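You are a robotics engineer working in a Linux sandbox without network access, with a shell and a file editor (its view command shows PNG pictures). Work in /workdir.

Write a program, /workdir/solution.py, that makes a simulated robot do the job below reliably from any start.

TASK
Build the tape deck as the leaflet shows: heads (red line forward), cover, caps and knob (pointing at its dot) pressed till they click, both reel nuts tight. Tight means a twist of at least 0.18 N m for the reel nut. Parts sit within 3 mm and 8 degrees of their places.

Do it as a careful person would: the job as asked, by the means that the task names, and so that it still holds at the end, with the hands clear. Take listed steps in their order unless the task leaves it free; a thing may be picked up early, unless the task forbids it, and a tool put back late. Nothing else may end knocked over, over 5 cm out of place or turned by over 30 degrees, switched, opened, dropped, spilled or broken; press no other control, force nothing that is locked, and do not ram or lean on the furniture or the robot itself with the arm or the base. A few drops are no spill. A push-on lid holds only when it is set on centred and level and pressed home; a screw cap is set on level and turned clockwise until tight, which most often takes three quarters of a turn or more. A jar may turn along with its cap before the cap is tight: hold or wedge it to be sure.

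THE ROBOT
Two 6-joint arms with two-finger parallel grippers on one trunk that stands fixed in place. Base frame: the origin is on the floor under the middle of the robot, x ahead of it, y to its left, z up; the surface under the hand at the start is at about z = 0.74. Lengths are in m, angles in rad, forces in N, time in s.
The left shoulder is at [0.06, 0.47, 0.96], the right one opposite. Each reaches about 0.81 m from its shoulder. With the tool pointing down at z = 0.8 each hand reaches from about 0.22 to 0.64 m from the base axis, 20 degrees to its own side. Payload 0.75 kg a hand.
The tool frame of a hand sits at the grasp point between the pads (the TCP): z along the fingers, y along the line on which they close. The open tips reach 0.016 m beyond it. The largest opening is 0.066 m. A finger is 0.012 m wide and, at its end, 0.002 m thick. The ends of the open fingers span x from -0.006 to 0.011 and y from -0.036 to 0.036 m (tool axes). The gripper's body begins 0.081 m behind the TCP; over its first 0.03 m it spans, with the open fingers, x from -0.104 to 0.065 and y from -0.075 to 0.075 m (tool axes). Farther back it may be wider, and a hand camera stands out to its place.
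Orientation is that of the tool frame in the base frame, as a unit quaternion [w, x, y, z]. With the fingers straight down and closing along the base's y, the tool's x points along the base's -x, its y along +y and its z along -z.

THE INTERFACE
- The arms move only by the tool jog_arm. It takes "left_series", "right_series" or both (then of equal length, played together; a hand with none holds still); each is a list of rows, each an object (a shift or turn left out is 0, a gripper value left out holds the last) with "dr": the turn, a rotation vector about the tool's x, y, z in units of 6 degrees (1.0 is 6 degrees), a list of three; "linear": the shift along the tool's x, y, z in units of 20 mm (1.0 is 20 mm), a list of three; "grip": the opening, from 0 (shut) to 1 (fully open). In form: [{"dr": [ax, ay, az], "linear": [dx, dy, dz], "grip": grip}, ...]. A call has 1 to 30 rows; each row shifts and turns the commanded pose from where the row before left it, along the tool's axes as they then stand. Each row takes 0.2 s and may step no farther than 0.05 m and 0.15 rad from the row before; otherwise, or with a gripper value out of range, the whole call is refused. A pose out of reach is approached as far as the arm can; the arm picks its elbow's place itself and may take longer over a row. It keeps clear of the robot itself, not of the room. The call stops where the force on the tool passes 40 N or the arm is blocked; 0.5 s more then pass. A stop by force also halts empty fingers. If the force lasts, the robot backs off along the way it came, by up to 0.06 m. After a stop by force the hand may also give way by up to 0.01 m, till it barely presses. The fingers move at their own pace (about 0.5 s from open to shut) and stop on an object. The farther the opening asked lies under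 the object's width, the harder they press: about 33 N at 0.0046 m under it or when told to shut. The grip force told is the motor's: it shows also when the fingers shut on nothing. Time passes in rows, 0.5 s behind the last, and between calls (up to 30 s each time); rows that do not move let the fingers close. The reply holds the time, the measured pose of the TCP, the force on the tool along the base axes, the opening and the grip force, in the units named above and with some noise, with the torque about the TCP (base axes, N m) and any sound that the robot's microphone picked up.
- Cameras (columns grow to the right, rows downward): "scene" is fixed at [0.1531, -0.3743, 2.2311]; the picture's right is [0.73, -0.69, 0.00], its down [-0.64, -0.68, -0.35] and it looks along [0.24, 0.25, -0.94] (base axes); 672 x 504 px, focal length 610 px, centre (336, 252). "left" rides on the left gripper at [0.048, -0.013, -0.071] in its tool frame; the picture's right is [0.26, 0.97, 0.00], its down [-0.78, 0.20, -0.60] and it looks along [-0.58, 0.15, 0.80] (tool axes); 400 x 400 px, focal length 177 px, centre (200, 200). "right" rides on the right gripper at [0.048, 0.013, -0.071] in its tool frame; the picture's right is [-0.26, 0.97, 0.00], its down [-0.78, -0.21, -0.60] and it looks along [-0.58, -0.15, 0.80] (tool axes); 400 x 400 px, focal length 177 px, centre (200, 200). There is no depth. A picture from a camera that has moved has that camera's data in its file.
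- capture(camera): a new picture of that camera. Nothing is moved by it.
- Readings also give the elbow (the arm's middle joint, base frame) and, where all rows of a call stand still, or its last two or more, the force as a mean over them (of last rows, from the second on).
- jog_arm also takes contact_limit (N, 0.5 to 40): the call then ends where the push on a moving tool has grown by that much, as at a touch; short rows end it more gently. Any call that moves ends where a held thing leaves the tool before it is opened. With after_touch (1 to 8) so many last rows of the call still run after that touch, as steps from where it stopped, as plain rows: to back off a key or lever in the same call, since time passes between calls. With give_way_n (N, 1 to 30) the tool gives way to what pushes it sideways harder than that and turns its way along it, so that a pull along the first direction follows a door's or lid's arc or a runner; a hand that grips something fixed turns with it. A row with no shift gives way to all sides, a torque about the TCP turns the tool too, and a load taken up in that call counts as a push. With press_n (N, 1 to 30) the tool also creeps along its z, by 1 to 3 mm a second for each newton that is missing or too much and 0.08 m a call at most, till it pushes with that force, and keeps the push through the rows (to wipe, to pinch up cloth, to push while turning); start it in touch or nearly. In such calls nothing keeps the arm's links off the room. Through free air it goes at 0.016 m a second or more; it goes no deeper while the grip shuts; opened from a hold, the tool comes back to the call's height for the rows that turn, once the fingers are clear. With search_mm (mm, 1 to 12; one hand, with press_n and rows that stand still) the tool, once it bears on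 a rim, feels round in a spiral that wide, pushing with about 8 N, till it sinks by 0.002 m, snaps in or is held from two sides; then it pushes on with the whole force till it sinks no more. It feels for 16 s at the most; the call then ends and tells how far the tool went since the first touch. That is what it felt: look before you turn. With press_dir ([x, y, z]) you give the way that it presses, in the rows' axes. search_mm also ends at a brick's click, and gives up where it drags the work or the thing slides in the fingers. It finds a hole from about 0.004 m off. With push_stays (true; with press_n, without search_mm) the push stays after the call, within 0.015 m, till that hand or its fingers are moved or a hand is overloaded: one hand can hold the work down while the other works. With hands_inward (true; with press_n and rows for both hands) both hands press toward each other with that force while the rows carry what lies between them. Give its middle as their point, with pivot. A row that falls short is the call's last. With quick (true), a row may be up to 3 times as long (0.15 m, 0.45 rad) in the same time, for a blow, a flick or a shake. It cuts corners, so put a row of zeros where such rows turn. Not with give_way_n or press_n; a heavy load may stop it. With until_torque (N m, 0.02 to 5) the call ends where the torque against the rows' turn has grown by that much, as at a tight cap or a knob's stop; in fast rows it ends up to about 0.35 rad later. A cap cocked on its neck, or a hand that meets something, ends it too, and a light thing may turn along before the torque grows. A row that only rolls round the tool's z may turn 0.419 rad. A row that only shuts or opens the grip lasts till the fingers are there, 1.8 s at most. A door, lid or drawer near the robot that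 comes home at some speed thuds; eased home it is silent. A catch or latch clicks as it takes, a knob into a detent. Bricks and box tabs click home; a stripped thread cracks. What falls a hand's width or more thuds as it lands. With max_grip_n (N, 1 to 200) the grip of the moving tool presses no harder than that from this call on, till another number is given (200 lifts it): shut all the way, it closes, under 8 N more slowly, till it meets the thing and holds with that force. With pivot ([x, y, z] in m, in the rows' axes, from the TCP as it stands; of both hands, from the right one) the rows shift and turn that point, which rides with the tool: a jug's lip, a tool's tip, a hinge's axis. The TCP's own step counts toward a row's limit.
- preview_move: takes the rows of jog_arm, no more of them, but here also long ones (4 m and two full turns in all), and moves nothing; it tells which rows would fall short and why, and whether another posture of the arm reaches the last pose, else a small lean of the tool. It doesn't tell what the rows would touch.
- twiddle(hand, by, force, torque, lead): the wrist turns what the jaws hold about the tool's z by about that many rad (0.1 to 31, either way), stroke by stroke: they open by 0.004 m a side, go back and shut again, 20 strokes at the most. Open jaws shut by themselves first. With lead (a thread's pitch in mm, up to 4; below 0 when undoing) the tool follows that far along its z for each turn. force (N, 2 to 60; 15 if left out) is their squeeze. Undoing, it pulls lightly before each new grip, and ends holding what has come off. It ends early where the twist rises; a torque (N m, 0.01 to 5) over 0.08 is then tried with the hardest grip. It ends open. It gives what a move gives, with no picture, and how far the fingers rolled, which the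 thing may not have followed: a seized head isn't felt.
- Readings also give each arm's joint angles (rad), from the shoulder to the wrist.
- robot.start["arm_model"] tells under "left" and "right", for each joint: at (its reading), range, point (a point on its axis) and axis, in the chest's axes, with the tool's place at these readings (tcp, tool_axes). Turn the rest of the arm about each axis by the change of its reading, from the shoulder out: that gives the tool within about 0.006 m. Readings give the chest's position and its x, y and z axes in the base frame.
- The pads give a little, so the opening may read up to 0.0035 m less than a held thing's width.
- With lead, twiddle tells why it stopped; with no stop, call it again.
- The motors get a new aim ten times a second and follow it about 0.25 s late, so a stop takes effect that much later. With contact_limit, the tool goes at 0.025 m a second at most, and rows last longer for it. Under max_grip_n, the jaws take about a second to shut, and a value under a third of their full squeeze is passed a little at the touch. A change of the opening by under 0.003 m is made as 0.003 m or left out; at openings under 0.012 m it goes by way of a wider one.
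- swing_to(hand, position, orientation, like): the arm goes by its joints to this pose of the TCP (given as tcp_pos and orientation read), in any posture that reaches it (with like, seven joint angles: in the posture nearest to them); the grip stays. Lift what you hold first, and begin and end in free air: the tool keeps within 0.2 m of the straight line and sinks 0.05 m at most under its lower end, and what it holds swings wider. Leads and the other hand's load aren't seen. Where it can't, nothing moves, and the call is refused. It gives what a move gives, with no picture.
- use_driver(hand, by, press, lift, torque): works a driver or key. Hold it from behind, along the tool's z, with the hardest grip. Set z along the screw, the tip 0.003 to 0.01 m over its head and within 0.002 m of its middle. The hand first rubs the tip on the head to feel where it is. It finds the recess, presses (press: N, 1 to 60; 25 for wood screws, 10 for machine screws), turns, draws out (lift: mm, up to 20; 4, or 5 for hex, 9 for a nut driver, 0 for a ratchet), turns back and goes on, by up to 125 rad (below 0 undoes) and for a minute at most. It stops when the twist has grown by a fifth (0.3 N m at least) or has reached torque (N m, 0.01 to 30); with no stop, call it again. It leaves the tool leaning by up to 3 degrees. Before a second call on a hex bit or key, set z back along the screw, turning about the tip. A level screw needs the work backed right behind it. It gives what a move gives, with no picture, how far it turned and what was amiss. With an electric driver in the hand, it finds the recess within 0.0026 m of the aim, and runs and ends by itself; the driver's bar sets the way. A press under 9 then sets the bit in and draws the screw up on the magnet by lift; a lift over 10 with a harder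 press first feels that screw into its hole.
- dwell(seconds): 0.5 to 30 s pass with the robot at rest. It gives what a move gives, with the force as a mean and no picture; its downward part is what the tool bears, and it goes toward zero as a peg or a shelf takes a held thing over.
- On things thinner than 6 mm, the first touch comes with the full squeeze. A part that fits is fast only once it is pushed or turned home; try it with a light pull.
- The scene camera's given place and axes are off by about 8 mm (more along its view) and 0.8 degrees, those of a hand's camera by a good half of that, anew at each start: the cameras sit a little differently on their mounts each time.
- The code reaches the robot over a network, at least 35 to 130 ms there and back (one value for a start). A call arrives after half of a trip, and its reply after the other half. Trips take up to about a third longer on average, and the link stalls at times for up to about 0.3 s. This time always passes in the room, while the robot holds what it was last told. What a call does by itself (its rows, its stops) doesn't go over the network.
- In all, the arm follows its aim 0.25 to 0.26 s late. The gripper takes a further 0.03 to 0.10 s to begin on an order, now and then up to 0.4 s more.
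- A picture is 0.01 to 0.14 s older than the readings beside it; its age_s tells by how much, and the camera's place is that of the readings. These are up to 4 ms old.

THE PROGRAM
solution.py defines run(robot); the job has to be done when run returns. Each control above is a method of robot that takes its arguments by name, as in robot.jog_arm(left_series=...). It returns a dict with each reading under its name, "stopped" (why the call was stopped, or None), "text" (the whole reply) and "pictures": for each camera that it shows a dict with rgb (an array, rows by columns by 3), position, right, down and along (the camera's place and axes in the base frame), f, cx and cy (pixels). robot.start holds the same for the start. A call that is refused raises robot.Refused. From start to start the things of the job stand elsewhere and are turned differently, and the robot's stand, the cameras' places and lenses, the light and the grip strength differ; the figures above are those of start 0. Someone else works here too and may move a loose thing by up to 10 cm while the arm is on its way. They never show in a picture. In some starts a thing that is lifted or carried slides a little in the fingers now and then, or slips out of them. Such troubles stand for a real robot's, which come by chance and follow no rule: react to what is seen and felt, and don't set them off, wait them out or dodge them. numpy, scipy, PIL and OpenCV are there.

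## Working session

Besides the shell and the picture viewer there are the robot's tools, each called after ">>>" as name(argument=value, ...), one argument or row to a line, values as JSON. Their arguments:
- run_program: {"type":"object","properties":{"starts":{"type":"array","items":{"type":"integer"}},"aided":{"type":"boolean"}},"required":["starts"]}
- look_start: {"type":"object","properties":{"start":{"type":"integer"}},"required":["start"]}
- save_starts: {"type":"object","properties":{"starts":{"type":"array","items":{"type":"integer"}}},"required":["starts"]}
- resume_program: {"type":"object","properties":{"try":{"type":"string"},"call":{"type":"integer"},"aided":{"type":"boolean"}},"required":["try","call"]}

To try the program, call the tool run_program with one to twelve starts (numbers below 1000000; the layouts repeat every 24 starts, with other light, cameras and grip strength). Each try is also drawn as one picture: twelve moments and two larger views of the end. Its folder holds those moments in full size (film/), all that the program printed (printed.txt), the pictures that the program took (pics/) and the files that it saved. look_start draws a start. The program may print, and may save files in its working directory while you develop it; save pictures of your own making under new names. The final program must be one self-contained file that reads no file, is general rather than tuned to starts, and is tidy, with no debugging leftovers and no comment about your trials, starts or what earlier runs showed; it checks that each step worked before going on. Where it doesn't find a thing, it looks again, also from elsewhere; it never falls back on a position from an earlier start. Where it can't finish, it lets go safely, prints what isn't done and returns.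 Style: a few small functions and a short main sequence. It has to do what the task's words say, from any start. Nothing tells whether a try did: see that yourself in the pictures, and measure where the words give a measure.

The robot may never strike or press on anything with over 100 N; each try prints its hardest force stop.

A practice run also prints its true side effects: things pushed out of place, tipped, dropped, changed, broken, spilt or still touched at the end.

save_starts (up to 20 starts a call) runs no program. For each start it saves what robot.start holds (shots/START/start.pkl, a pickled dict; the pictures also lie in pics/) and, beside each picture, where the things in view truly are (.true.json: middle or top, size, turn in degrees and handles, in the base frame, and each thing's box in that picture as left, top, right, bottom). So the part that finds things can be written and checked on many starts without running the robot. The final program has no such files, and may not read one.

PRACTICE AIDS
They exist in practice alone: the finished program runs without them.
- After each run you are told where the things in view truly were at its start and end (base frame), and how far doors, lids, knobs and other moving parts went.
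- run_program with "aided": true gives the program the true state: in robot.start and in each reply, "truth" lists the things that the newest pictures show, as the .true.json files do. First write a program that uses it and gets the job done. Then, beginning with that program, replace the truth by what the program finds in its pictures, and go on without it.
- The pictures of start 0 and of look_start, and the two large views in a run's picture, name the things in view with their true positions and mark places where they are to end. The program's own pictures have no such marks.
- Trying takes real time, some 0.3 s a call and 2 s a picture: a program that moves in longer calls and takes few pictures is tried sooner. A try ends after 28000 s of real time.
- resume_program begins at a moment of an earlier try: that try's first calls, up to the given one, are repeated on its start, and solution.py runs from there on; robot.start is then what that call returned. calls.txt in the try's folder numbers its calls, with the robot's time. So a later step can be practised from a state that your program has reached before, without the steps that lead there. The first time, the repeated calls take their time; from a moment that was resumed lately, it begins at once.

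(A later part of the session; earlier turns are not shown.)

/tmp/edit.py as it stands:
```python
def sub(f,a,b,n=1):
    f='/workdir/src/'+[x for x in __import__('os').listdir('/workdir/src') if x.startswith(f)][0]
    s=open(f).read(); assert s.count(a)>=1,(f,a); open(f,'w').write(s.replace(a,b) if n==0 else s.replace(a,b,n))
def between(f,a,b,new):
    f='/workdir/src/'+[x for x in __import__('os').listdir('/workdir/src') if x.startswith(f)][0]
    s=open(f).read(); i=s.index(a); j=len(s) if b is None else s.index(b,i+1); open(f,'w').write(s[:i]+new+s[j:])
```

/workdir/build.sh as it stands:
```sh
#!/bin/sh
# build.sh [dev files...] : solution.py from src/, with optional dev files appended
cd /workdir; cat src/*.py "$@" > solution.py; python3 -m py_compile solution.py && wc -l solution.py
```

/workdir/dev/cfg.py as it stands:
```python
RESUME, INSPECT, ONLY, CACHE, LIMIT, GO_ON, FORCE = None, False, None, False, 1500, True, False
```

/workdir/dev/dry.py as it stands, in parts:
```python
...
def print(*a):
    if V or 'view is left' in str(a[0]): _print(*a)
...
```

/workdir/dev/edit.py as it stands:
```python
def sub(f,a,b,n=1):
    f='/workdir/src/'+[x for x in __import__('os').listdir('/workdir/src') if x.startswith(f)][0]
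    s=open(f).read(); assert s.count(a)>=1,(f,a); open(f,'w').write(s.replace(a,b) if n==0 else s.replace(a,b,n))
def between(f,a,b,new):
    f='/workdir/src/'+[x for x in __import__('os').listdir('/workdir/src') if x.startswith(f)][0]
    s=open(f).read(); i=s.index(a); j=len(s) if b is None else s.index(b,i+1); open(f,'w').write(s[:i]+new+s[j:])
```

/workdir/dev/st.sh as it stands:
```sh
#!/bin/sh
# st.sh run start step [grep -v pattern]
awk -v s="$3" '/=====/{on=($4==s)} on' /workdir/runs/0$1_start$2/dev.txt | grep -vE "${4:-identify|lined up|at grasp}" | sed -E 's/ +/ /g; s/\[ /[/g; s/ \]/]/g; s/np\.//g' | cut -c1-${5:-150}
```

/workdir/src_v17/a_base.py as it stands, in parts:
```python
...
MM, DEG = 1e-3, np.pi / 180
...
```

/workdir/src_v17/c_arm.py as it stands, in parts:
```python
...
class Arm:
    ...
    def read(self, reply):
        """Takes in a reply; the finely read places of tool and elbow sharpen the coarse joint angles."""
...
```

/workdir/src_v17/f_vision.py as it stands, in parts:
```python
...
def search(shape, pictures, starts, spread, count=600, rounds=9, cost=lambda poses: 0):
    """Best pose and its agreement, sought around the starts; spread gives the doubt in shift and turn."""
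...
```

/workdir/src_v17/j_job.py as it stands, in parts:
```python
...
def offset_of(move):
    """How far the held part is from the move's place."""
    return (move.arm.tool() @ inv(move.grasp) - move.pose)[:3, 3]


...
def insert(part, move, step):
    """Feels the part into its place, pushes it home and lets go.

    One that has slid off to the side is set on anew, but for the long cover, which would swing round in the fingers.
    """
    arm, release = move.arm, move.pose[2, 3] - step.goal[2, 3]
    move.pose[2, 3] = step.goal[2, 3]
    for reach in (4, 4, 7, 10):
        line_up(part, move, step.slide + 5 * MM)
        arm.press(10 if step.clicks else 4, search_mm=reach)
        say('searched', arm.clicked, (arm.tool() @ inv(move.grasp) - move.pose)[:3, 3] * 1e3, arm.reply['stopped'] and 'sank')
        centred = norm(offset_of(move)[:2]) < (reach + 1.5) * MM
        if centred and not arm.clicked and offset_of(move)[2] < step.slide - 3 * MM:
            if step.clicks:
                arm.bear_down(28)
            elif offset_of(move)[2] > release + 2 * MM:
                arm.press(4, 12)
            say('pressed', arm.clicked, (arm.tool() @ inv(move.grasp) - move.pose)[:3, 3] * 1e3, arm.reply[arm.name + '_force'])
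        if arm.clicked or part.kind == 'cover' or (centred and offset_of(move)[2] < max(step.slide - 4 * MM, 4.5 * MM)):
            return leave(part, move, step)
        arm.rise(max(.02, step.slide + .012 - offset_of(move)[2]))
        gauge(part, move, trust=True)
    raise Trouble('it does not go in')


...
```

```bash
cd /workdir && dev/st.sh 50 172 18 'identify|lined up|orient|at grasp|turned' 170; echo; dev/st.sh 50 172 19 'identify|lined up|orient|at grasp|turned' 170 | head -50
```

```text
 874 1620 ===== 18 reel nut
 880 1630 inspected reel nut [51.3 -456. -65.5] -> reel nut [51.03 -455.51 -65.5] up [0. 0. 1.] score 1.22
 880 1630 move right tool z [0.08 -0.11 -0.99] x [0.58 -0.8 0.13] way [0. 0. 1.] cost 0.2
 882 1632 hover reel nut score 1.26 moved [0.1 -0.19 0.]
 890 1643 gripped 25.2 of 28.0 miss in tool [0.12 0.18 0.92 1.55 1.83 0.79]
 892 1645 gauge 0.68 was 0.52 shift [-0.2 0. 1.01] turn [0. -5.35 0.] w 25.2
 892 1645 next True [58. 80. 44.] up [0. 0. 1.] tool z [0.12 0.04 -0.99] cost 0.1
 894 1649 gauge 0.65 was 0.40 shift [0.52 -0.01 0.42] turn [0. -12.26 0.] SLID w 25.2
 894 1649 next True [58. 80. 44.] up [0. 0. 1.] tool z [0.32 -0.12 -0.94] cost 0.2
 896 1651 gauge 0.63 was 0.59 shift [0.32 -0.01 0.12] turn [0. 0.03 0.] w 25.2
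 903 1661 pecked [-2.39 -6.58 0.] [-1.09 -4.43 2.92] [-1.8, 0.5, 4.0]
 904 1663 pulled 9.0 [0.1, -0.7, -1.0] None
 913 1676 pecked [0. 0. 0.] [0.55 1.4 2.91] [-0.5, 0.7, 2.6]
 914 1677 pulled 8.0 [-0.1, 0.5, -1.2] None
 924 1692 pecked [1.5 0. 0.] [1.5 1.3 3.14] [-0.6, -0.8, 2.1]
 925 1694 pulled 12.4 [0.8, 0.8, -1.8] None
 931 1702 pecked [0.46 1.43 0.] [2.06 2.16 3.31] [-1.6, -0.1, 2.5]
 932 1704 pulled 9.6 [0.3, 0.2, -2.3] None
 944 1721 pecked [-1.21 0.88 0.] [0.8 1. 3.18] [-0.5, 0.8, 2.4]
 945 1723 pulled 10.8 [1.2, 1.6, -2.0] None
 951 1731 pecked [-1.21 -0.88 0.] [0.5 1.67 2.94] [-0.7, 0.0, 3.9]
 952 1733 pulled 10.5 [1.5, 1.2, -1.2] None
 963 1749 pecked [0.46 -1.43 0.] [1.27 0.21 3.27] [-0.5, 1.0, 3.4]
 964 1750 pulled 10.0 [0.6, 1.4, -0.8] None
 975 1766 pecked [3. 0. 0.] [3.38 0.03 3.33] [-1.2, 0.7, 2.8]
 976 1768 pulled 8.7 [-0.2, -0.2, -1.4] None
 983 1778 pecked [2.12 2.12 0.] [2.34 3.71 3.01] [0.6, 0.5, 3.3]
 984 1780 pulled 12.3 [0.0, 1.2, -1.7] None
 989 1787 pecked [0. 3. 0.] [1.07 4.99 2.86] [-0.3, 1.2, 2.9]
 990 1788 pulled 11.9 [0.5, 1.2, -1.1] None
 999 1801 pecked [-2.12 2.12 0.] [-0.2 3.27 2.68] [-0.1, 0.4, 2.5]
1000 1803 pulled 10.1 [1.3, 1.2, -1.6] None
1005 1810 pecked [-3. 0. 0.] [0.14 1.77 2.99] [0.4, 0.1, 1.9]
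1006 1812 pulled 10.5 [-0.5, 0.0, -1.9] None
1017 1828 pecked [-2.12 -2.12 0.] [0.34 1. 3.] [-0.6, 0.5, 1.7]
1018 1829 pulled 10.7 [0.8, 1.5, -0.8] None
1024 1838 pecked [-0. -3. 0.] [1.12 -2.96 3.53] [-0.3, 1.7, 3.2]
1025 1839 pulled 11.7 [0.6, 1.3, -2.0] None
1031 1848 pecked [2.12 -2.12 0.] [3.63 -0.38 3.8] [-1.8, -0.5, 2.6]
1032 1849 pulled 13.2 [2.1, 3.2, -0.5] None
1033 1850 next False [-195. 90. -65.5] up [0. 0. 1.] tool z [-0.12 -0.04 -0.99] cost 2.8
1035 1855 gauge 0.81 was 0.72 shift [-0.01 0. -0.65] turn [0. -2.05 0.] w 25.2
1041 1864 set down [1.74 2.38 2.38]
1043 1866 PRINT Trouble with the reel nut: it does not take the thread.
1043 1866 TROUBLE it does not take the thread
1048 1873 deck 0.97 [-0.36 0.29 -0. -0. 0. -0.13]
1055 1887 inspected reel nut [-194.07 87.86 -65.5] -> reel nut [-193.46 92.15 -65.5] up [0. 0. 1.] score 1.22
1055 1887 move right tool z [-0.12 -0.04 -0.99] x [-0.94 -0.3 0.13] way [0. 0. 1.] cost 1.0
1057 1890 hover reel nut score 1.29 moved [0.53 -0.16 0.]
1062 1896 gripped 25.0 of 28.0 miss in tool [1.04 -2.56 1.58 6.17 9.84 -0.06]
1064 1897 gauge 0.75 was 0.58 shift [-0.08 -0.01 -0.54] turn [0. -5.16 0.] w 25.0
1064 1897 next True [58. 80. 44.] up [0. 0. 1.] tool z [0.12 0.04 -0.99] cost 0.1
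1066 1903 gauge 0.60 was 0.37 shift [-0.07 -0.01 0.29] turn [0. -10.65 0.] SLID w 25.0
1066 1903 next True [58. 80. 44.] up [0. 0. 1.] tool z [0.29 -0.11 -0.95] cost 0.2
1068 1905 gauge 0.57 was 0.53 shift [0.21 0.01 -0.08] turn [0. -1.87 0.] w 25.0
1076 1917 pecked [-2.39 -6.58 0.] [-0.74 -5.32 1.99] [-0.5, 1.4, 3.2]
1077 1919 pulled 11.2 [1.2, 1.0, -1.6] None
1082 1926 pecked [0. 0. 0.] [0.06 0.28 0.76] [-0.1, -1.0, 2.8]
1083 1928 pulled 12.3 [2.8, 2.5, -0.4] None
1089 1936 pecked [1.5 0. 0.] [2.43 0.64 1.65] [-0.5, 0.5, 2.9]
1090 1938 pulled 9.0 [0.3, 0.4, -1.0] None
1099 1951 pecked [0.46 1.43 0.] [1.58 3.52 1.6] [-1.0, -0.2, 3.4]
1100 1952 pulled 11.8 [1.5, 2.9, -1.0] None
1110 1967 pecked [-1.21 0.88 0.] [-0.44 0.1 0.9] [1.0, 0.2, -2.7]
1111 1969 pulled 10.2 [0.0, -0.5, -2.1] None
1116 1976 pecked [-1.21 -0.88 0.] [-0.46 0.34 0.69] [-1.1, -0.8, 2.7]
1123 1985 examined reel nut [0.68 0.69 -0.87 0. 0. 0.] score 1.16
1123 1985 stroke right sweep 120 tool z [-0.04 0.25 -0.97] cost 2.0
1225 2270 examined reel nut [0.23 0.39 -5.83 0. 0. 0.] score 1.09

1225 2270 ===== 19 reel nut
1231 2282 inspected reel nut [-121.29 -465.3 -65.5] -> reel nut [-121.13 -464.69 -65.5] up [0. 0. 1.] score 1.19
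1231 2282 move right tool z [0.06 0.12 -0.99] x [0.44 0.89 0.13] way [0. 0. 1.] cost 0.2
1233 2289 hover reel nut score 1.24 moved [-0.1 0.43 0.]
1240 2299 gripped 26.8 of 28.0 miss in tool [-1.57 -0.43 -0.07 1.29 -0.5 0.27]
1242 2300 gauge 0.61 was 0.48 shift [-0.59 -0. 0.58] turn [0. -3.74 0.] w 26.8
1242 2300 next True [58. -80. 44.] up [0. 0. 1.] tool z [-0. -0.13 -0.99] cost 0.1
1244 2306 gauge 0.84 was 0.78 shift [-0.54 0.02 0.43] turn [0. -1.13 0.] w 26.8
1248 2312 pecked [-7. 0. 0.] [-6.42 0.6 2.89] [-0.2, 0.3, 3.0]
1249 2314 pulled 10.7 [-0.5, -0.9, -0.7] None
1253 2319 pecked [0. 0. 0.] [2.53 2.17 3.18] [0.3, 0.4, 2.7]
1254 2321 pulled 11.4 [0.3, -0.2, -1.2] None
1260 2329 pecked [1.5 0. 0.] [4.22 2.01 2.5] [0.5, 0.0, 3.1]
1261 2331 pulled 10.6 [-0.4, -0.6, -2.2] None
1265 2336 pecked [0.46 1.43 0.] [2.53 2.14 2.38] [0.3, 0.1, 3.7]
1266 2338 pulled 11.2 [-0.9, -0.7, -1.2] None
1273 2348 pecked [-1.21 0.88 0.] [-0.31 1.61 2.41] [1.2, 0.5, 2.8]
1274 2349 pulled 10.9 [0.7, 0.4, -1.4] None
1279 2356 pecked [-1.21 -0.88 0.] [-0.62 -1.17 2.57] [0.1, 0.8, 3.0]
1280 2358 pulled 9.3 [0.1, 0.9, -2.2] None
1289 2370 pecked [0.46 -1.43 0.] [2.3 0.85 2.4] [0.3, 0.7, 4.6]
1290 2372 pulled 12.5 [1.6, 1.1, -1.7] None
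1298 2384 pecked [3. 0. 0.] [3.9 0.42 2.56] [-0.1, 0.9, 3.3]
1299 2385 pulled 11.6 [-0.5, -0.8, -2.2] None
1307 2397 pecked [2.12 2.12 0.] [3.51 2.09 2.47] [-0.9, 0.1, 2.3]
1308 2398 pulled 11.3 [-0.2, -0.2, -1.9] None
1313 2405 pecked [0. 3. 0.] [1.14 4.17 2.43] [-0.6, 0.4, 3.1]
1314 2407 pulled 10.1 [-0.5, -0.5, -0.7] None
1322 2418 pecked [-2.12 2.12 0.] [-0.62 1.96 2.26] [0.0, 0.3, 2.3]
1323 2420 pulled 10.3 [0.3, -0.1, -1.8] None
1328 2427 pecked [-3. 0. 0.] [-1.03 1.38 2.4] [-0.3, 1.0, 3.8]
1329 2428 pulled 10.8 [0.4, -0.2, -1.3] None
1335 2437 pecked [-2.12 -2.12 0.] [-1.79 -1.51 2.51] [-0.3, 0.7, 2.9]
1336 2438 pulled 12.2 [-0.3, -0.5, -2.0] None
1342 2447 pecked [-0. -3. 0.] [2.82 -1.38 2.54] [-0.5, -0.1, 3.9]
1343 2448 pulled 10.2 [-0.2, -0.3, -1.9] None
1353 2463 pecked [2.12 -2.12 0.] [3.35 -0.65 2.56] [0.0, 0.7, 4.0]
1354 2464 pulled 11.0 [0.1, -0.3, -1.4] None
1355 2466 next False [-195. 90. -65.5] up [0. 0. 1.] tool z [-0.12 -0.04 -0.99] cost 2.8
1357 2469 gauge 0.81 was 0.38 shift [-2.29 -0.02 -1.13] turn [0. -2.32 0.] w 25.2
1361 2475 set down [0.56 2.73 1.9]
1363 2478 PRINT Trouble with the reel nut: it does not take the thread.
1363 2478 TROUBLE it does not take the thread
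1368 2485 deck 0.98 [-0.25 0.3 -0. -0. 0. -0.27]
1375 2500 inspected reel nut [-195.05 88.84 -65.5] -> reel nut [-191.49 93.99 -65.5] up [0. 0. 1.] score 1.18
1375 2500 move right tool z [-0. 0. -1.] x [1. -0.08 -0.] way [0. 0. 1.] cost 1.0
1377 2507 hover reel nut score 1.22 moved [-0.63 0.55 0.]
1387 2521 gripped 26.8 of 28.0 miss in tool [0.94 0.84 1.83 -0.14 0.45 1.32]
1389 2522 gauge 0.85 was 0.78 shift [-0.09 0.01 -0.72] turn [0. -0.74 0.] w 26.8
1389 2522 next True [58. -80. 44.] up [0. 0. 1.] tool z [0. 0. -1.] cost 0.1
```

```bash
cd /workdir && awk '$1>=1233 && $1<=1247' runs/050_start179/jog.txt | cut -c1-330; python3 - <<'E'
import glob,re,collections
rows=[]
for f in sorted(glob.glob('/workdir/runs/0[3-5]*/dev.txt')):
    kind=None; L=open(f).read().split('\n')
    for i,l in enumerate(L):
        if '=====' in l: kind=' '.join(l.split()[4:])
        m=re.search(r'searched (True|False) \[([^\]]*)\]',l)
        if m and kind and kind.endswith('head'):
            v=[float(x) for x in m[2].split()]
            nxt=[x for x in L[i+1:i+6] if 'pressed' in x or 'searched' in x][:1]
            rows.append((v[2],m[1],v[0],v[1],f.split('/')[3],re.sub(r'\s+',' ',nxt[0])[10:60] if nxt else ''))
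print(len(rows),sum(r[1]=='True' for r in rows))
import numpy as np
print(np.histogram([r[0] for r in rows if r[1]=='False'],np.arange(-3,12))); print(np.histogram([r[0] for r in rows if r[1]=='True'],np.arange(-3,12))[0])
for r in sorted(rows):
    if r[1]=='False' and r[0]>4.4: print(r)
E
```

```text
1234 2323.2 r follow 16   q [  424   957   561   533  1412 -1216] tip [59.05 85.37 96.2 ] w 66.0 F [-5.5, -2.8, -0.5] T [0.0, -0.06, 0.0] G 0.1 | right joints allow a turn about the tool's z of: [4.189, -1.745]
1235 2324.2 r grip 1   q [  424   960   554   533  1415 -1213] tip [59.33 85.7  96.71] w 44.0 F [-5.3, -1.1, -0.3] T [-0.05, -0.05, 0.01] G 0.1 | right joints allow a turn about the tool's z of: [4.189, -1.745]
1236 2325.5 r follow 4   q [  419   958   699   555  1289 -1283] tip [59.84 83.38 55.17] w 44.0 F [0.6, 0.6, 1.7] T [-0.03, 0.06, 0.03] G 0.1 | right joints allow a turn about the tool's z of: [4.189, -1.745]
1237 2327.1 r settle 5   q [  423   960   692   548  1292 -1280] tip [59.41 84.9  55.35] w 44.0 F [0.1, 1.0, 2.1] T [-0.04, 0.05, 0.01] G 0.0 | right joints allow a turn about the tool's z of: [4.189, -1.745]
1238 2328.6 r settle 5   q [  420   975   673   549  1317 -1276] tip [57.71 83.06 51.97] w 44.0 F [-4.9, -2.8, -0.7] T [-0.01, -0.06, -0.01] G 0.1 | right joints allow a turn about the tool's z of: [4.189, -1.745]
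1239 2330.2 r settle 5   q [  422   955   702   549  1285 -1279] tip [59.69 84.07 55.96] w 44.0 F [-4.0, -0.3, -0.3] T [-0.02, -0.04, -0.01] G 0.0 | right joints allow a turn about the tool's z of: [4.189, -1.745]
1240 2331.8 r settle 5   q [  417   954   713   553  1281 -1284] tip [59.9  81.47 52.81] w 44.0 F [-2.6, -1.4, 0.0] T [-0.04, -0.02, 0.0] G 0.1 | right joints allow a turn about the tool's z of: [4.189, -1.745]
1241 2333.3 r settle 5   q [  419   957   690   549  1295 -1276] tip [60.56 83.35 58.1 ] w 44.0 F [-3.3, -0.5, 0.1] T [0.0, -0.02, -0.03] G 0.1 | right joints allow a turn about the tool's z of: [4.189, -1.745]
1242 2334.9 r settle 5   q [  418   969   680   550  1303 -1276] tip [60.27 82.67 54.15] w 44.0 F [-2.3, -1.6, 0.7] T [-0.04, 0.01, -0.04] G 0.0 | right joints allow a turn about the tool's z of: [4.189, -1.745]
1243 2336.4 r follow 5   q [  419   981   702   555  1266 -1298] tip [61.96 83.77 40.65] w 44.0 F [1.4, 0.0, 1.4] T [-0.07, 0.03, 0.02] G 0.1 | right joints allow a turn about the tool's z of: [4.363, -1.745]
1244 2337.4 r follow 2   q [  419   978   736   557  1242 -1302] tip [60.03 82.21 31.94] w 44.0 F [5.7, 3.1, 1.3] T [-0.04, 0.02, 0.05] G 0.1 | right joints allow a turn about the tool's z of: [4.363, -1.745]
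1245 2339.3 r grip 1  stopped in row 1 (right hand): the force on the tool passed its limit at 40 N (the readings are from after the stop); the commanded pose is now the measured one q [  418   974   744   561  1238 -1307] tip [59.53 82.35 32.4 ] w 25.1 F [5.2, 1.9, 1.0] T [-0.02, 0.03, -0.02] G 32.2 | right joints allow a turn 
1246 2340.3 l grip 1   q [  340  -785  1923 -2683   883 -2033] tip [-290.66  659.04  719.96] w 22.5 F [1.0, -0.5, 0.3] T [0.0, 0.01, 0.01] G 0.0 | left joints allow a turn about the tool's z of: [5.061, -1.047] / stops so far: 1, the hardest at 40 N
1247 2341.2 r grip 1   q [  418   974   728   558  1261 -1307] tip [58.44 82.   36.6 ] w 30.1 F [-2.2, -1.5, 0.1] T [0.03, 0.01, 0.0] G 0.0 | right joints allow a turn about the tool's z of: [4.363, -1.745] / stops so far: 1, the hardest at 40 N
323 124
(array([ 0,  2,  7,  7, 27, 30, 48, 44, 26,  3,  2,  3,  0,  0]), array([-3, -2, -1,  0,  1,  2,  3,  4,  5,  6,  7,  8,  9, 10, 11]))
[ 0  3 17 52 37 11  1  1  0  1  0  0  0  1]
(4.42, 'False', 0.54, 2.65, '044_start149', 'ressed True [-0. 1.02 -1.89] [0.4, 2.2, -0.6]')
(4.43, 'False', 0.42, -0.45, '031_start109', 'essed True [ 0.12 0.26 -2.18] [1.5, 3.6, -3.1]')
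(4.44, 'False', 0.87, -0.36, '046_start166', 'essed True [ 0.48 -1.6 -2.24] [-0.2, 1.2, 2.0]')
(4.48, 'False', 0.5, 1.26, '046_start118', 'ressed True [ 0.3 2.01 -1.26] [-1.1, 0.4, 0.1]')
(4.56, 'False', 0.22, 0.09, '042_start139', 'ressed True [ 0.07 -0.58 0.6 ] [0.9, 2.5, -0.9]')
(4.58, 'False', -0.16, -0.58, '044_start155', 'ressed True [ 1.15 -0.94 -0.13] [1.7, 0.6, 0.2]')
(4.63, 'False', 0.52, -0.46, '048_start16', 'pressed True [ 0.57 -0.15 -1.74] [0.8, 0.8, -4.7]')
(4.66, 'False', 1.0, -0.23, '044_start151', 'ressed True [ 0.41 -1.9 -0.94] [0.2, -1.1, -0.4]')
(4.73, 'False', -0.01, 1.1, '050_start175', 'ressed True [-0.32 -0.04 -0.06] [-0.2, -2.2, -3.2]')
(4.76, 'False', 0.47, 0.56, '044_start144', 'ressed True [ 0.25 0.9 -1.05] [-0.2, 0.3, 0.4]')
(4.77, 'False', -0.54, -1.52, '046_start94', 'ressed True [-0.43 0.28 0.37] [-1.1, -1.3, 0.9]')
(4.77, 'False', 0.67, 0.32, '031_start96', 'ressed True [ 0.15 1.1 -2.12] [1.2, 1.9, -2.9]')
(4.77, 'False', 0.83, 1.75, '046_start166', 'ressed True [ 0.72 2.44 -1.21] [-1.6, 0.3, 1.2]')
(4.78, 'False', 0.21, -1.99, '041_start125', 'ressed True [ 0.1 -4.36 -0.33] [-1.2, 1.5, 0.4]')
(4.78, 'False', 0.38, 1.89, '042_start142', 'ressed False [0.14 1.79 7.73] [-1.2, -1.5, 0.9]')
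(4.81, 'False', 1.19, -2.16, '031_start101', 'ressed False [ 0.75 -6.41 0.6 ] [-0.4, 3.0, 2.4]')
(4.82, 'False', 0.62, 1.16, '042_start132', 'ressed True [ 0.1 1.43 -2.59] [0.7, 0.9, -6.0]')
(4.84, 'False', -0.19, -1.94, '031_start106', 'ressed True [-0.14 -0.57 -1.45] [0.5, 0.0, -1.5]')
(4.94, 'False', 0.31, -0.1, '042_start133', 'ressed False [-0.44 0.74 6.26] [-2.1, 1.7, 3.2]')
(4.95, 'False', 0.48, -6.95, '046_start142', 'ressed False [ 0.61 -6.11 0.24] [-0.3, -0.7, 1.4]')
(4.95, 'False', 1.13, -1.48, '031_start98', 'essed True [ 0.29 -1.48 -0.21] [-2.3, -0.5, -1.8]')
(4.95, 'False', 1.78, 3.08, '042_start142', 'ressed True [ 1.41 4.26 -0.46] [-2.3, 0.2, 0.9]')
(4.96, 'False', 0.08, 0.06, '038_start117', 'ressed True [-0.27 -1.15 -1.58] [-1.0, -0.4, -2.1]')
(4.96, 'False', 0.18, 0.37, '038_start114', 'ressed True [ 0.46 -0.06 -0.95] [-0.2, 0.6, -3.8]')
(4.96, 'False', 1.35, 2.25, '042_start142', 'ressed False [0.17 1.28 2.13] [-0.5, 0.9, -0.4]')
(5.0, 'False', -0.81, -0.38, '046_start16', 'searched False [-0.48 0.07 3.69] sank')
(5.02, 'False', 0.65, 0.52, '048_start16', 'searched False [ 0.52 -0.46 4.63] sank')
(5.02, 'False', 1.39, 1.02, '046_start22', 'earched False [0.4 1.31 2.99] sank')
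(5.03, 'False', 0.49, -0.55, '050_start171', 'earched False [ 0.54 -0.18 3.77] sank')
(5.07, 'False', 0.28, -1.05, '046_start94', 'earched False [-0.54 -1.52 4.77] sank')
(5.09, 'False', 0.79, -0.92, '044_start146', 'earched True [0.22 0.01 1.09] sank')
(5.09, 'False', 0.91, 1.25, '031_start98', 'earched False [-0.01 -0.84 3.25] sank')
(5.12, 'False', 0.18, 1.25, '049_start64', 'earched True [-0.29 1.15 0.94] sank')
(5.14, 'False', 0.45, 0.01, '050_start171', 'earched False [ 0.49 -0.55 5.03] sank')
(5.17, 'False', 0.82, -1.06, '050_start173', 'earched True [0.01 0.38 1.17] sank')
(5.27, 'False', 1.3, -0.65, '050_start170', 'arched False [ 0.97 -0.86 5.52] sank')
(5.28, 'False', 1.2, 2.18, '046_start142', 'earched False [ 0.44 -7.02 7.34] sank')
(5.45, 'False', 0.49, -0.37, '044_start147', 'earched False [ 0.68 -0.35 5.6 ] sank')
(5.49, 'False', 0.66, -0.6, '042_start142', 'earched False [0.38 1.89 4.78] sank')
(5.52, 'False', 0.97, -0.86, '050_start170', 'earched False [ 1.02 -0.86 5.52] sank')
(5.52, 'False', 1.02, -0.86, '050_start170', 'earched False [ 0.55 -2.98 -1.59] sank')
(5.56, 'False', 1.94, 3.98, '042_start142', 'earched False [1.78 3.08 4.95] sank')
(5.6, 'False', 0.68, -0.35, '044_start147', '')
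(5.81, 'False', -1.02, 1.11, '042_start134', 'earched False [-1.16 0.58 1.05] sank')
(5.83, 'False', 1.12, 1.43, '038_start117', 'earched True [0.53 0.9 0.55] sank')
(5.83, 'False', 1.13, -0.95, '048_start142', 'earched False [ 0.73 -0.82 3.76] sank')
(5.9, 'False', -0.08, -2.54, '038_start115', 'earched True [0.5 1.1 1.24] sank')
(5.91, 'False', 0.49, 1.32, '031_start111', 'earched False [-0.02 0.75 1.93] sank')
(5.92, 'False', 1.47, 1.45, '046_start22', 'earched False [1.39 1.02 5.02] sank')
(5.93, 'False', 1.48, 1.83, '046_start46', 'earched False [0.88 1.2 2.12] sank')
(5.99, 'False', 0.71, -0.69, '044_start147', 'earched False [ 0.49 -0.37 5.45] sank')
(6.33, 'False', 0.74, -0.61, '044_start147', 'earched False [ 0.71 -0.69 5.99] sank')
(6.72, 'False', 1.18, 1.78, '031_start98', 'earched False [ 0.91 -3.96 4.21] sank')
(6.81, 'False', -0.8, 0.69, '046_start16', 'searched False [-0.81 -0.38 5. ] sank')
(7.34, 'False', 0.44, -7.02, '046_start142', 'earched False [ 0.48 -6.95 4.95] sank')
(7.97, 'False', 1.46, 1.3, '046_start70', 'earched True [0.67 0.58 1.72] sank')
(8.68, 'False', 5.08, -3.56, '041_start125', 'earched False [ 0.21 -1.99 4.78] sank')
(8.81, 'False', -3.9, 12.39, '042_start139', 'earched False [-0.02 0.56 2.51] sank')
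(8.84, 'False', 0.69, 0.45, '048_start142', 'earched False [ 1.13 -0.95 5.83] sank')
```

```bash
cd /workdir && python3 - <<'E'
import glob,re,collections
C=collections.Counter(); N=collections.Counter(); runs=0
for f in sorted(glob.glob('/workdir/runs/0[2-5]*/dev.txt')):
    kind=None; L=open(f).read().split('\n')
    for i,l in enumerate(L):
        if '=====' in l: kind=' '.join(l.split()[4:]); N[kind]+=1
        if 'TROUBLE' in l and 'slipped' in l:
            C[kind]+=1
            if kind in('cover','full reel','empty reel','reel table'):
                nxt=[x for x in L[i:i+40] if 'inspected' in x or 'examined' in x][:1]
                print(f.split('/')[3],kind,re.sub(r'\s+',' ',L[i-2])[:70],'=>',re.sub(r'\s+',' ',nxt[0])[8:140] if nxt else '')
        if 'FAILED' in l: print('   FAILED',f.split('/')[3],kind,l[12:80])
print({k:(C[k],N[k]) for k in N})
E
grep -h "Trouble" runs/04[357]*/printed.txt runs/03[79]*/printed.txt runs/040*/printed.txt 2>/dev/null | sort | uniq -c | sort -rn
```

```text
   FAILED 021_start48 cover AILED the cover cannot be fitted
   FAILED 021_start48 guide roller AILED the guide roller cannot be fitted
   FAILED 021_start48 full reel AILED the full reel cannot be fitted
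   FAILED 021_start48 empty reel AILED the empty reel cannot be fitted
   FAILED 021_start48 reel nut AILED the reel nut cannot be fitted
   FAILED 021_start50 empty reel AILED the empty reel cannot be fitted
021_start53 full reel  788 1551 gauge 0.28 was -0.07 shift [ 0.01 -2.85 0.32] turn [-4.23 1. => 7 inspected full reel [ 99.31 256.64 -42.39] -> full reel [ 97.78 263.27 -35.92] up [-0.7 0.71 0.1 ] score -0.04
   FAILED 021_start53 full reel AILED the full reel cannot be fitted
   FAILED 021_start53 empty reel AILED the empty reel cannot be fitted
   FAILED 021_start54 empty reel AILED the empty reel cannot be fitted
   FAILED 022_start61 empty reel AILED the empty reel cannot be fitted
022_start63 reel table  323 753 gripped 48.800000000000004 of 49.3 miss in tool [-1.17 0.91 1 =>  inspected reel table [243.97 364.49 -66.5 ] -> reel table [243.84 362.9 -66.5 ] up [0. 0. 1.] score 1.05
   FAILED 022_start65 reel nut AILED the reel nut cannot be fitted
   FAILED 022_start65 reel nut AILED the reel nut cannot be fitted
022_start66 full reel  576 1274 next True [58. 80. 24.5] up [0. 0. 1.] tool z [ 0.17 -0.98 - => 0 inspected full reel [ 77.67 119.07 6. ] -> full reel [ 68.84 113.9 5.1 ] up [ 0.37 -0.1 0.92] score 0.09
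   FAILED 022_start67 reel table AILED the reel table cannot be fitted
   FAILED 022_start67 empty reel AILED the empty reel cannot be fitted
   FAILED 022_start68 reel table AILED the reel table cannot be fitted
   FAILED 022_start68 full reel AILED the full reel cannot be fitted
022_start68 empty reel  542 1198 lined up True [ 0.27 -0.25 23.08] => 3 inspected empty reel [ 49.6 -82.77 6. ] -> empty reel [ 75.09 -83.37 6. ] up [0. 0. 1.] score -0.13
   FAILED 022_start71 full reel AILED the full reel cannot be fitted
   FAILED 022_start71 empty reel AILED the empty reel cannot be fitted
   FAILED 022_start71 reel nut AILED the reel nut cannot be fitted
   FAILED 022_start71 reel nut AILED the reel nut cannot be fitted
023_start61 full reel  120 210 next True [58. 80. 22.] up [0. 0. 1.] tool z [ 0.59 -0.49 -0. =>  inspected full reel [ 97.73 129.23 6. ] -> full reel [ 97.3 109.07 0.21] up [ 0.11 -0.48 0.87] score 0.02
023_start62 full reel  81 180 next True [58. 80. 22.] up [0. 0. 1.] tool z [-0.13 -0.35 -0.9 => inspected full reel [56.14 79.11 6. ] -> full reel [71.04 59.51 6. ] up [0. 0. 1.] score -0.02
023_start71 full reel  92 178 next True [58. 80. 22.] up [0. 0. 1.] tool z [ 0.61 -0.35 -0.7 =>  inspected full reel [ 75.7 128.52 6. ] -> full reel [ 68.6 116.21 6. ] up [0. 0. 1.] score -0.02
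   FAILED 025_start75 guide roller AILED dev time limit
   FAILED 025_start75 guide roller AILED dev time limit
   FAILED 025_start84 record head AILED dev time limit
   FAILED 025_start86 record head AILED dev time limit
   FAILED 025_start88 record head AILED dev time limit
   FAILED 025_start88 guide roller AILED dev time limit
025_start88 reel table 1311 2540 gripped 46.4 of 49.3 miss in tool [ 0.28 -1.26 -0.57 5.23 0. => 6 inspected reel table [151.98 448.18 -66.5 ] -> reel table [142.37 452.7 -66.5 ] up [0. 0. 1.] score 1.17
025_start88 reel table 1333 2579 gripped 46.7 of 49.3 miss in tool [-0.34 -0.06 -0.09 -0.14 1 => 5 inspected reel table [141.28 455.16 -66.5 ] -> reel table [119.44 461.24 -66.5 ] up [0. 0. 1.] score 1.17
025_start92 cover  267 518 next False [-185. 160. -57.] up [0. 0. 1.] tool z [-0. -0.17  =>  inspected cover [-102.99 265.09 -57. ] -> cover [-109.32 271.71 -45. ] up [0. 0. 1.] score 0.29
   FAILED 025_start92 cover AILED dev time limit
025_start92 reel table  935 1824 next False [-185. 200. -66.5] up [0. 0. 1.] tool z [ 0.02 -0 => 6 inspected reel table [-142.1 230.53 -66.5 ] -> reel table [-127.26 243.94 -48.83] up [ 0.73 0.68 -0.08] score 0.21
   FAILED 025_start93 reel nut AILED the reel nut does not go home
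   FAILED 026_start88 guide roller AILED dev time limit
   FAILED 026_start92 cover AILED dev time limit
   FAILED 026_start92 reel nut AILED dev time limit
   FAILED 030_start73 reel nut AILED dev time limit
   FAILED 030_start75 guide roller AILED dev time limit
   FAILED 030_start79 reel nut AILED dev time limit
031_start101 reel table  980 1931 gripped 45.9 of 49.3 miss in tool [ 0.48 -1.77 -0.04 7.53 3. => 6 inspected reel table [211.86 481.77 -66.5 ] -> reel table [195.6 499.78 -66.5 ] up [0. 0. 1.] score 1.19
031_start105 reel table  751 1427 next True [ 58. -80. 8.] up [0. 0. 1.] tool z [ 0.13 -0.22 - => 4 examined reel table [ 0.65 -5.85 24.64 0. 0. 0. ] score -0.08
   FAILED 031_start96 reel table AILED dev time limit
031_start98 empty reel 1367 2677 gripped 39.5 of 42.0 miss in tool [ 3.25 0.31 0.24 -3.78 8.8 => 1 inspected empty reel [ 114.4 -319.41 -68.5 ] -> empty reel [ 114.43 -321.45 -32.5 ] up [0. 0. 1.] score 1.29
   FAILED 032_start65 guide roller AILED dev time limit
   FAILED 032_start65 guide roller AILED dev time limit
   FAILED 032_start75 guide roller AILED dev time limit
   FAILED 033_start65 guide roller AILED dev time limit
   FAILED 033_start65 guide roller AILED dev time limit
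   FAILED 033_start75 guide roller AILED dev time limit
   FAILED 034_start65 guide roller AILED dev time limit
   FAILED 034_start65 guide roller AILED dev time limit
   FAILED 035_start65 guide roller AILED dev time limit
038_start110 full reel 1060 2276 next True [58. 80. 33.5] up [0. 0. 1.] tool z [-0. -1. -0.05 => 8 inspected full reel [ 95.74 174.97 -68.5 ] -> full reel [ 90.99 175.08 -71.99] up [-0.54 -0.77 0.34] score 0.12
038_start110 full reel 1156 2476 next True [58. 80. 22.] up [0. 0. 1.] tool z [-0.06 -0.16 -0 => 3 examined full reel [-0.12 1.3 18.04 0. 0. 23.15] score 0.01
   FAILED 038_start110 full reel AILED dev time limit
   FAILED 038_start112 reel nut AILED no reel nut is to be found within reach
   FAILED 038_start114 spacer AILED dev time limit
   FAILED 038_start118 erase head AILED dev time limit
   FAILED 039_start112 reel nut AILED dev time limit
041_start125 reel table 1052 2365 next True [ 58. -80. 8.] up [0. 0. 1.] tool z [-0.04 -0.12 - => 0 inspected reel table [ -37.75 -412.55 -66.5 ] -> reel table [ -49.72 -415.1 -49.85] up [0. 1. 0.] score -0.08
041_start128 reel table  742 1659 gripped 47.5 of 49.3 miss in tool [-0.08 -2.58 0.42 3.17 -1. => 5 inspected reel table [ 13.23 555.2 -66.5 ] -> reel table [ 11.69 558.96 -66.5 ] up [0. 0. 1.] score 1.15
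041_start128 reel table  801 1786 next True [ 58. -80. 10.5] up [0. 0. 1.] tool z [-0. -0.13 - => 2 inspected reel table [ 101.29 -294.08 -66.5 ] -> reel table [ 109.95 -289.14 -49.07] up [-0.15 0.99 -0.07] score -0.01
   FAILED 042_start134 guide roller AILED dev time limit
   FAILED 042_start136 spacer AILED dev time limit
   FAILED 042_start143 cap AILED dev time limit
   FAILED 044_start146 guide roller AILED dev time limit
044_start147 empty reel 1073 2026 gripped 40.4 of 42.0 miss in tool [ 0.06 0.04 0.18 1.68 -3.2 => 4 inspected empty reel [ 83.36 -291.53 -68.5 ] -> empty reel [ 73.88 -290.44 -32.5 ] up [0. 0. 1.] score -0.04
044_start148 cover  272 510 gripped 45.8 of 48.0 miss in tool [ 1.67 -1.02 0.04 2.37 -0.0 =>  inspected cover [ 54.65 556.27 -57. ] -> cover [ 54.1 556.39 -57. ] up [0. 0. 1.] score 1.34
   FAILED 046_start136 erase head AILED dev time limit
   FAILED 046_start16 erase head AILED dev time limit
   FAILED 048_start11 play head AILED the play head does not go home
   FAILED 048_start11 cover AILED dev time limit
048_start13 cover  341 809 gripped 46.2 of 48.0 miss in tool [-0.3 -1.03 -0.42 -0.65 0.1 =>  inspected cover [ 1.83 520.47 -57. ] -> cover [ 7.41 517.58 -57. ] up [0. 0. 1.] score 1.36
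   FAILED 048_start16 erase head AILED dev time limit
   FAILED 048_start23 play head AILED the play head does not go home
   FAILED 048_start40 erase head AILED dev time limit
{'erase head': (2, 109), 'record head': (6, 109), 'play head': (3, 106), 'cover': (3, 100), 'knob': (1, 90), 'spacer': (4, 261), 'guide roller': (1, 181), 'pinch roller': (1, 75), 'cap': (7, 225), 'reel table': (9, 182), 'full reel': (7, 94), 'empty reel': (3, 84), 'reel nut': (13, 186)}
      9 Trouble with the empty reel: it is hemmed in.
      3 Trouble with the spacer: it has slipped out of the fingers.
      3 Trouble with the empty reel: the fingers did not close on it properly.
      3 Trouble with the cover: it is hemmed in.
      2 Trouble with the knob: no place for the knob.
      2 Trouble with the erase head: it has slipped out of the fingers.
      1 Trouble with the spacer: the left hand has met something.
      1 Trouble with the reel table: it has slipped out of the fingers.
      1 Trouble with the reel nut: the right arm does not get where it should.
      1 Trouble with the record head: it does not go in.
      1 Trouble with the erase head: it does not go in.
      1 Trouble with the cover: the fingers did not close on it properly.
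      1 Trouble with the cover: it has slipped out of the fingers.
      1 Trouble with the cover: a pose is out of reach.
      1 Trouble with the cap: it has slipped out of the fingers.
```

```bash
cd /workdir && python3 - <<'E'
exec(open('/workdir/dev/edit.py').read())
sub('j_','    for reach in (4, 4, 7, 10):\n','    for reach, sunk in ((4, 3), (4, 2), (7, 2), (10, 2)):\n')
sub('j_','offset_of(move)[2] < step.slide - 3 * MM:\n            if step.clicks','offset_of(move)[2] < step.slide - sunk * MM:\n            if step.clicks')
E
./build.sh dev/hooks.py dev/cfg.py dev/exp8.py; grep -l "hemmed" runs/*/printed.txt
```

```text
2345 solution.py
runs/045_start164/printed.txt
runs/045_start166/printed.txt
```

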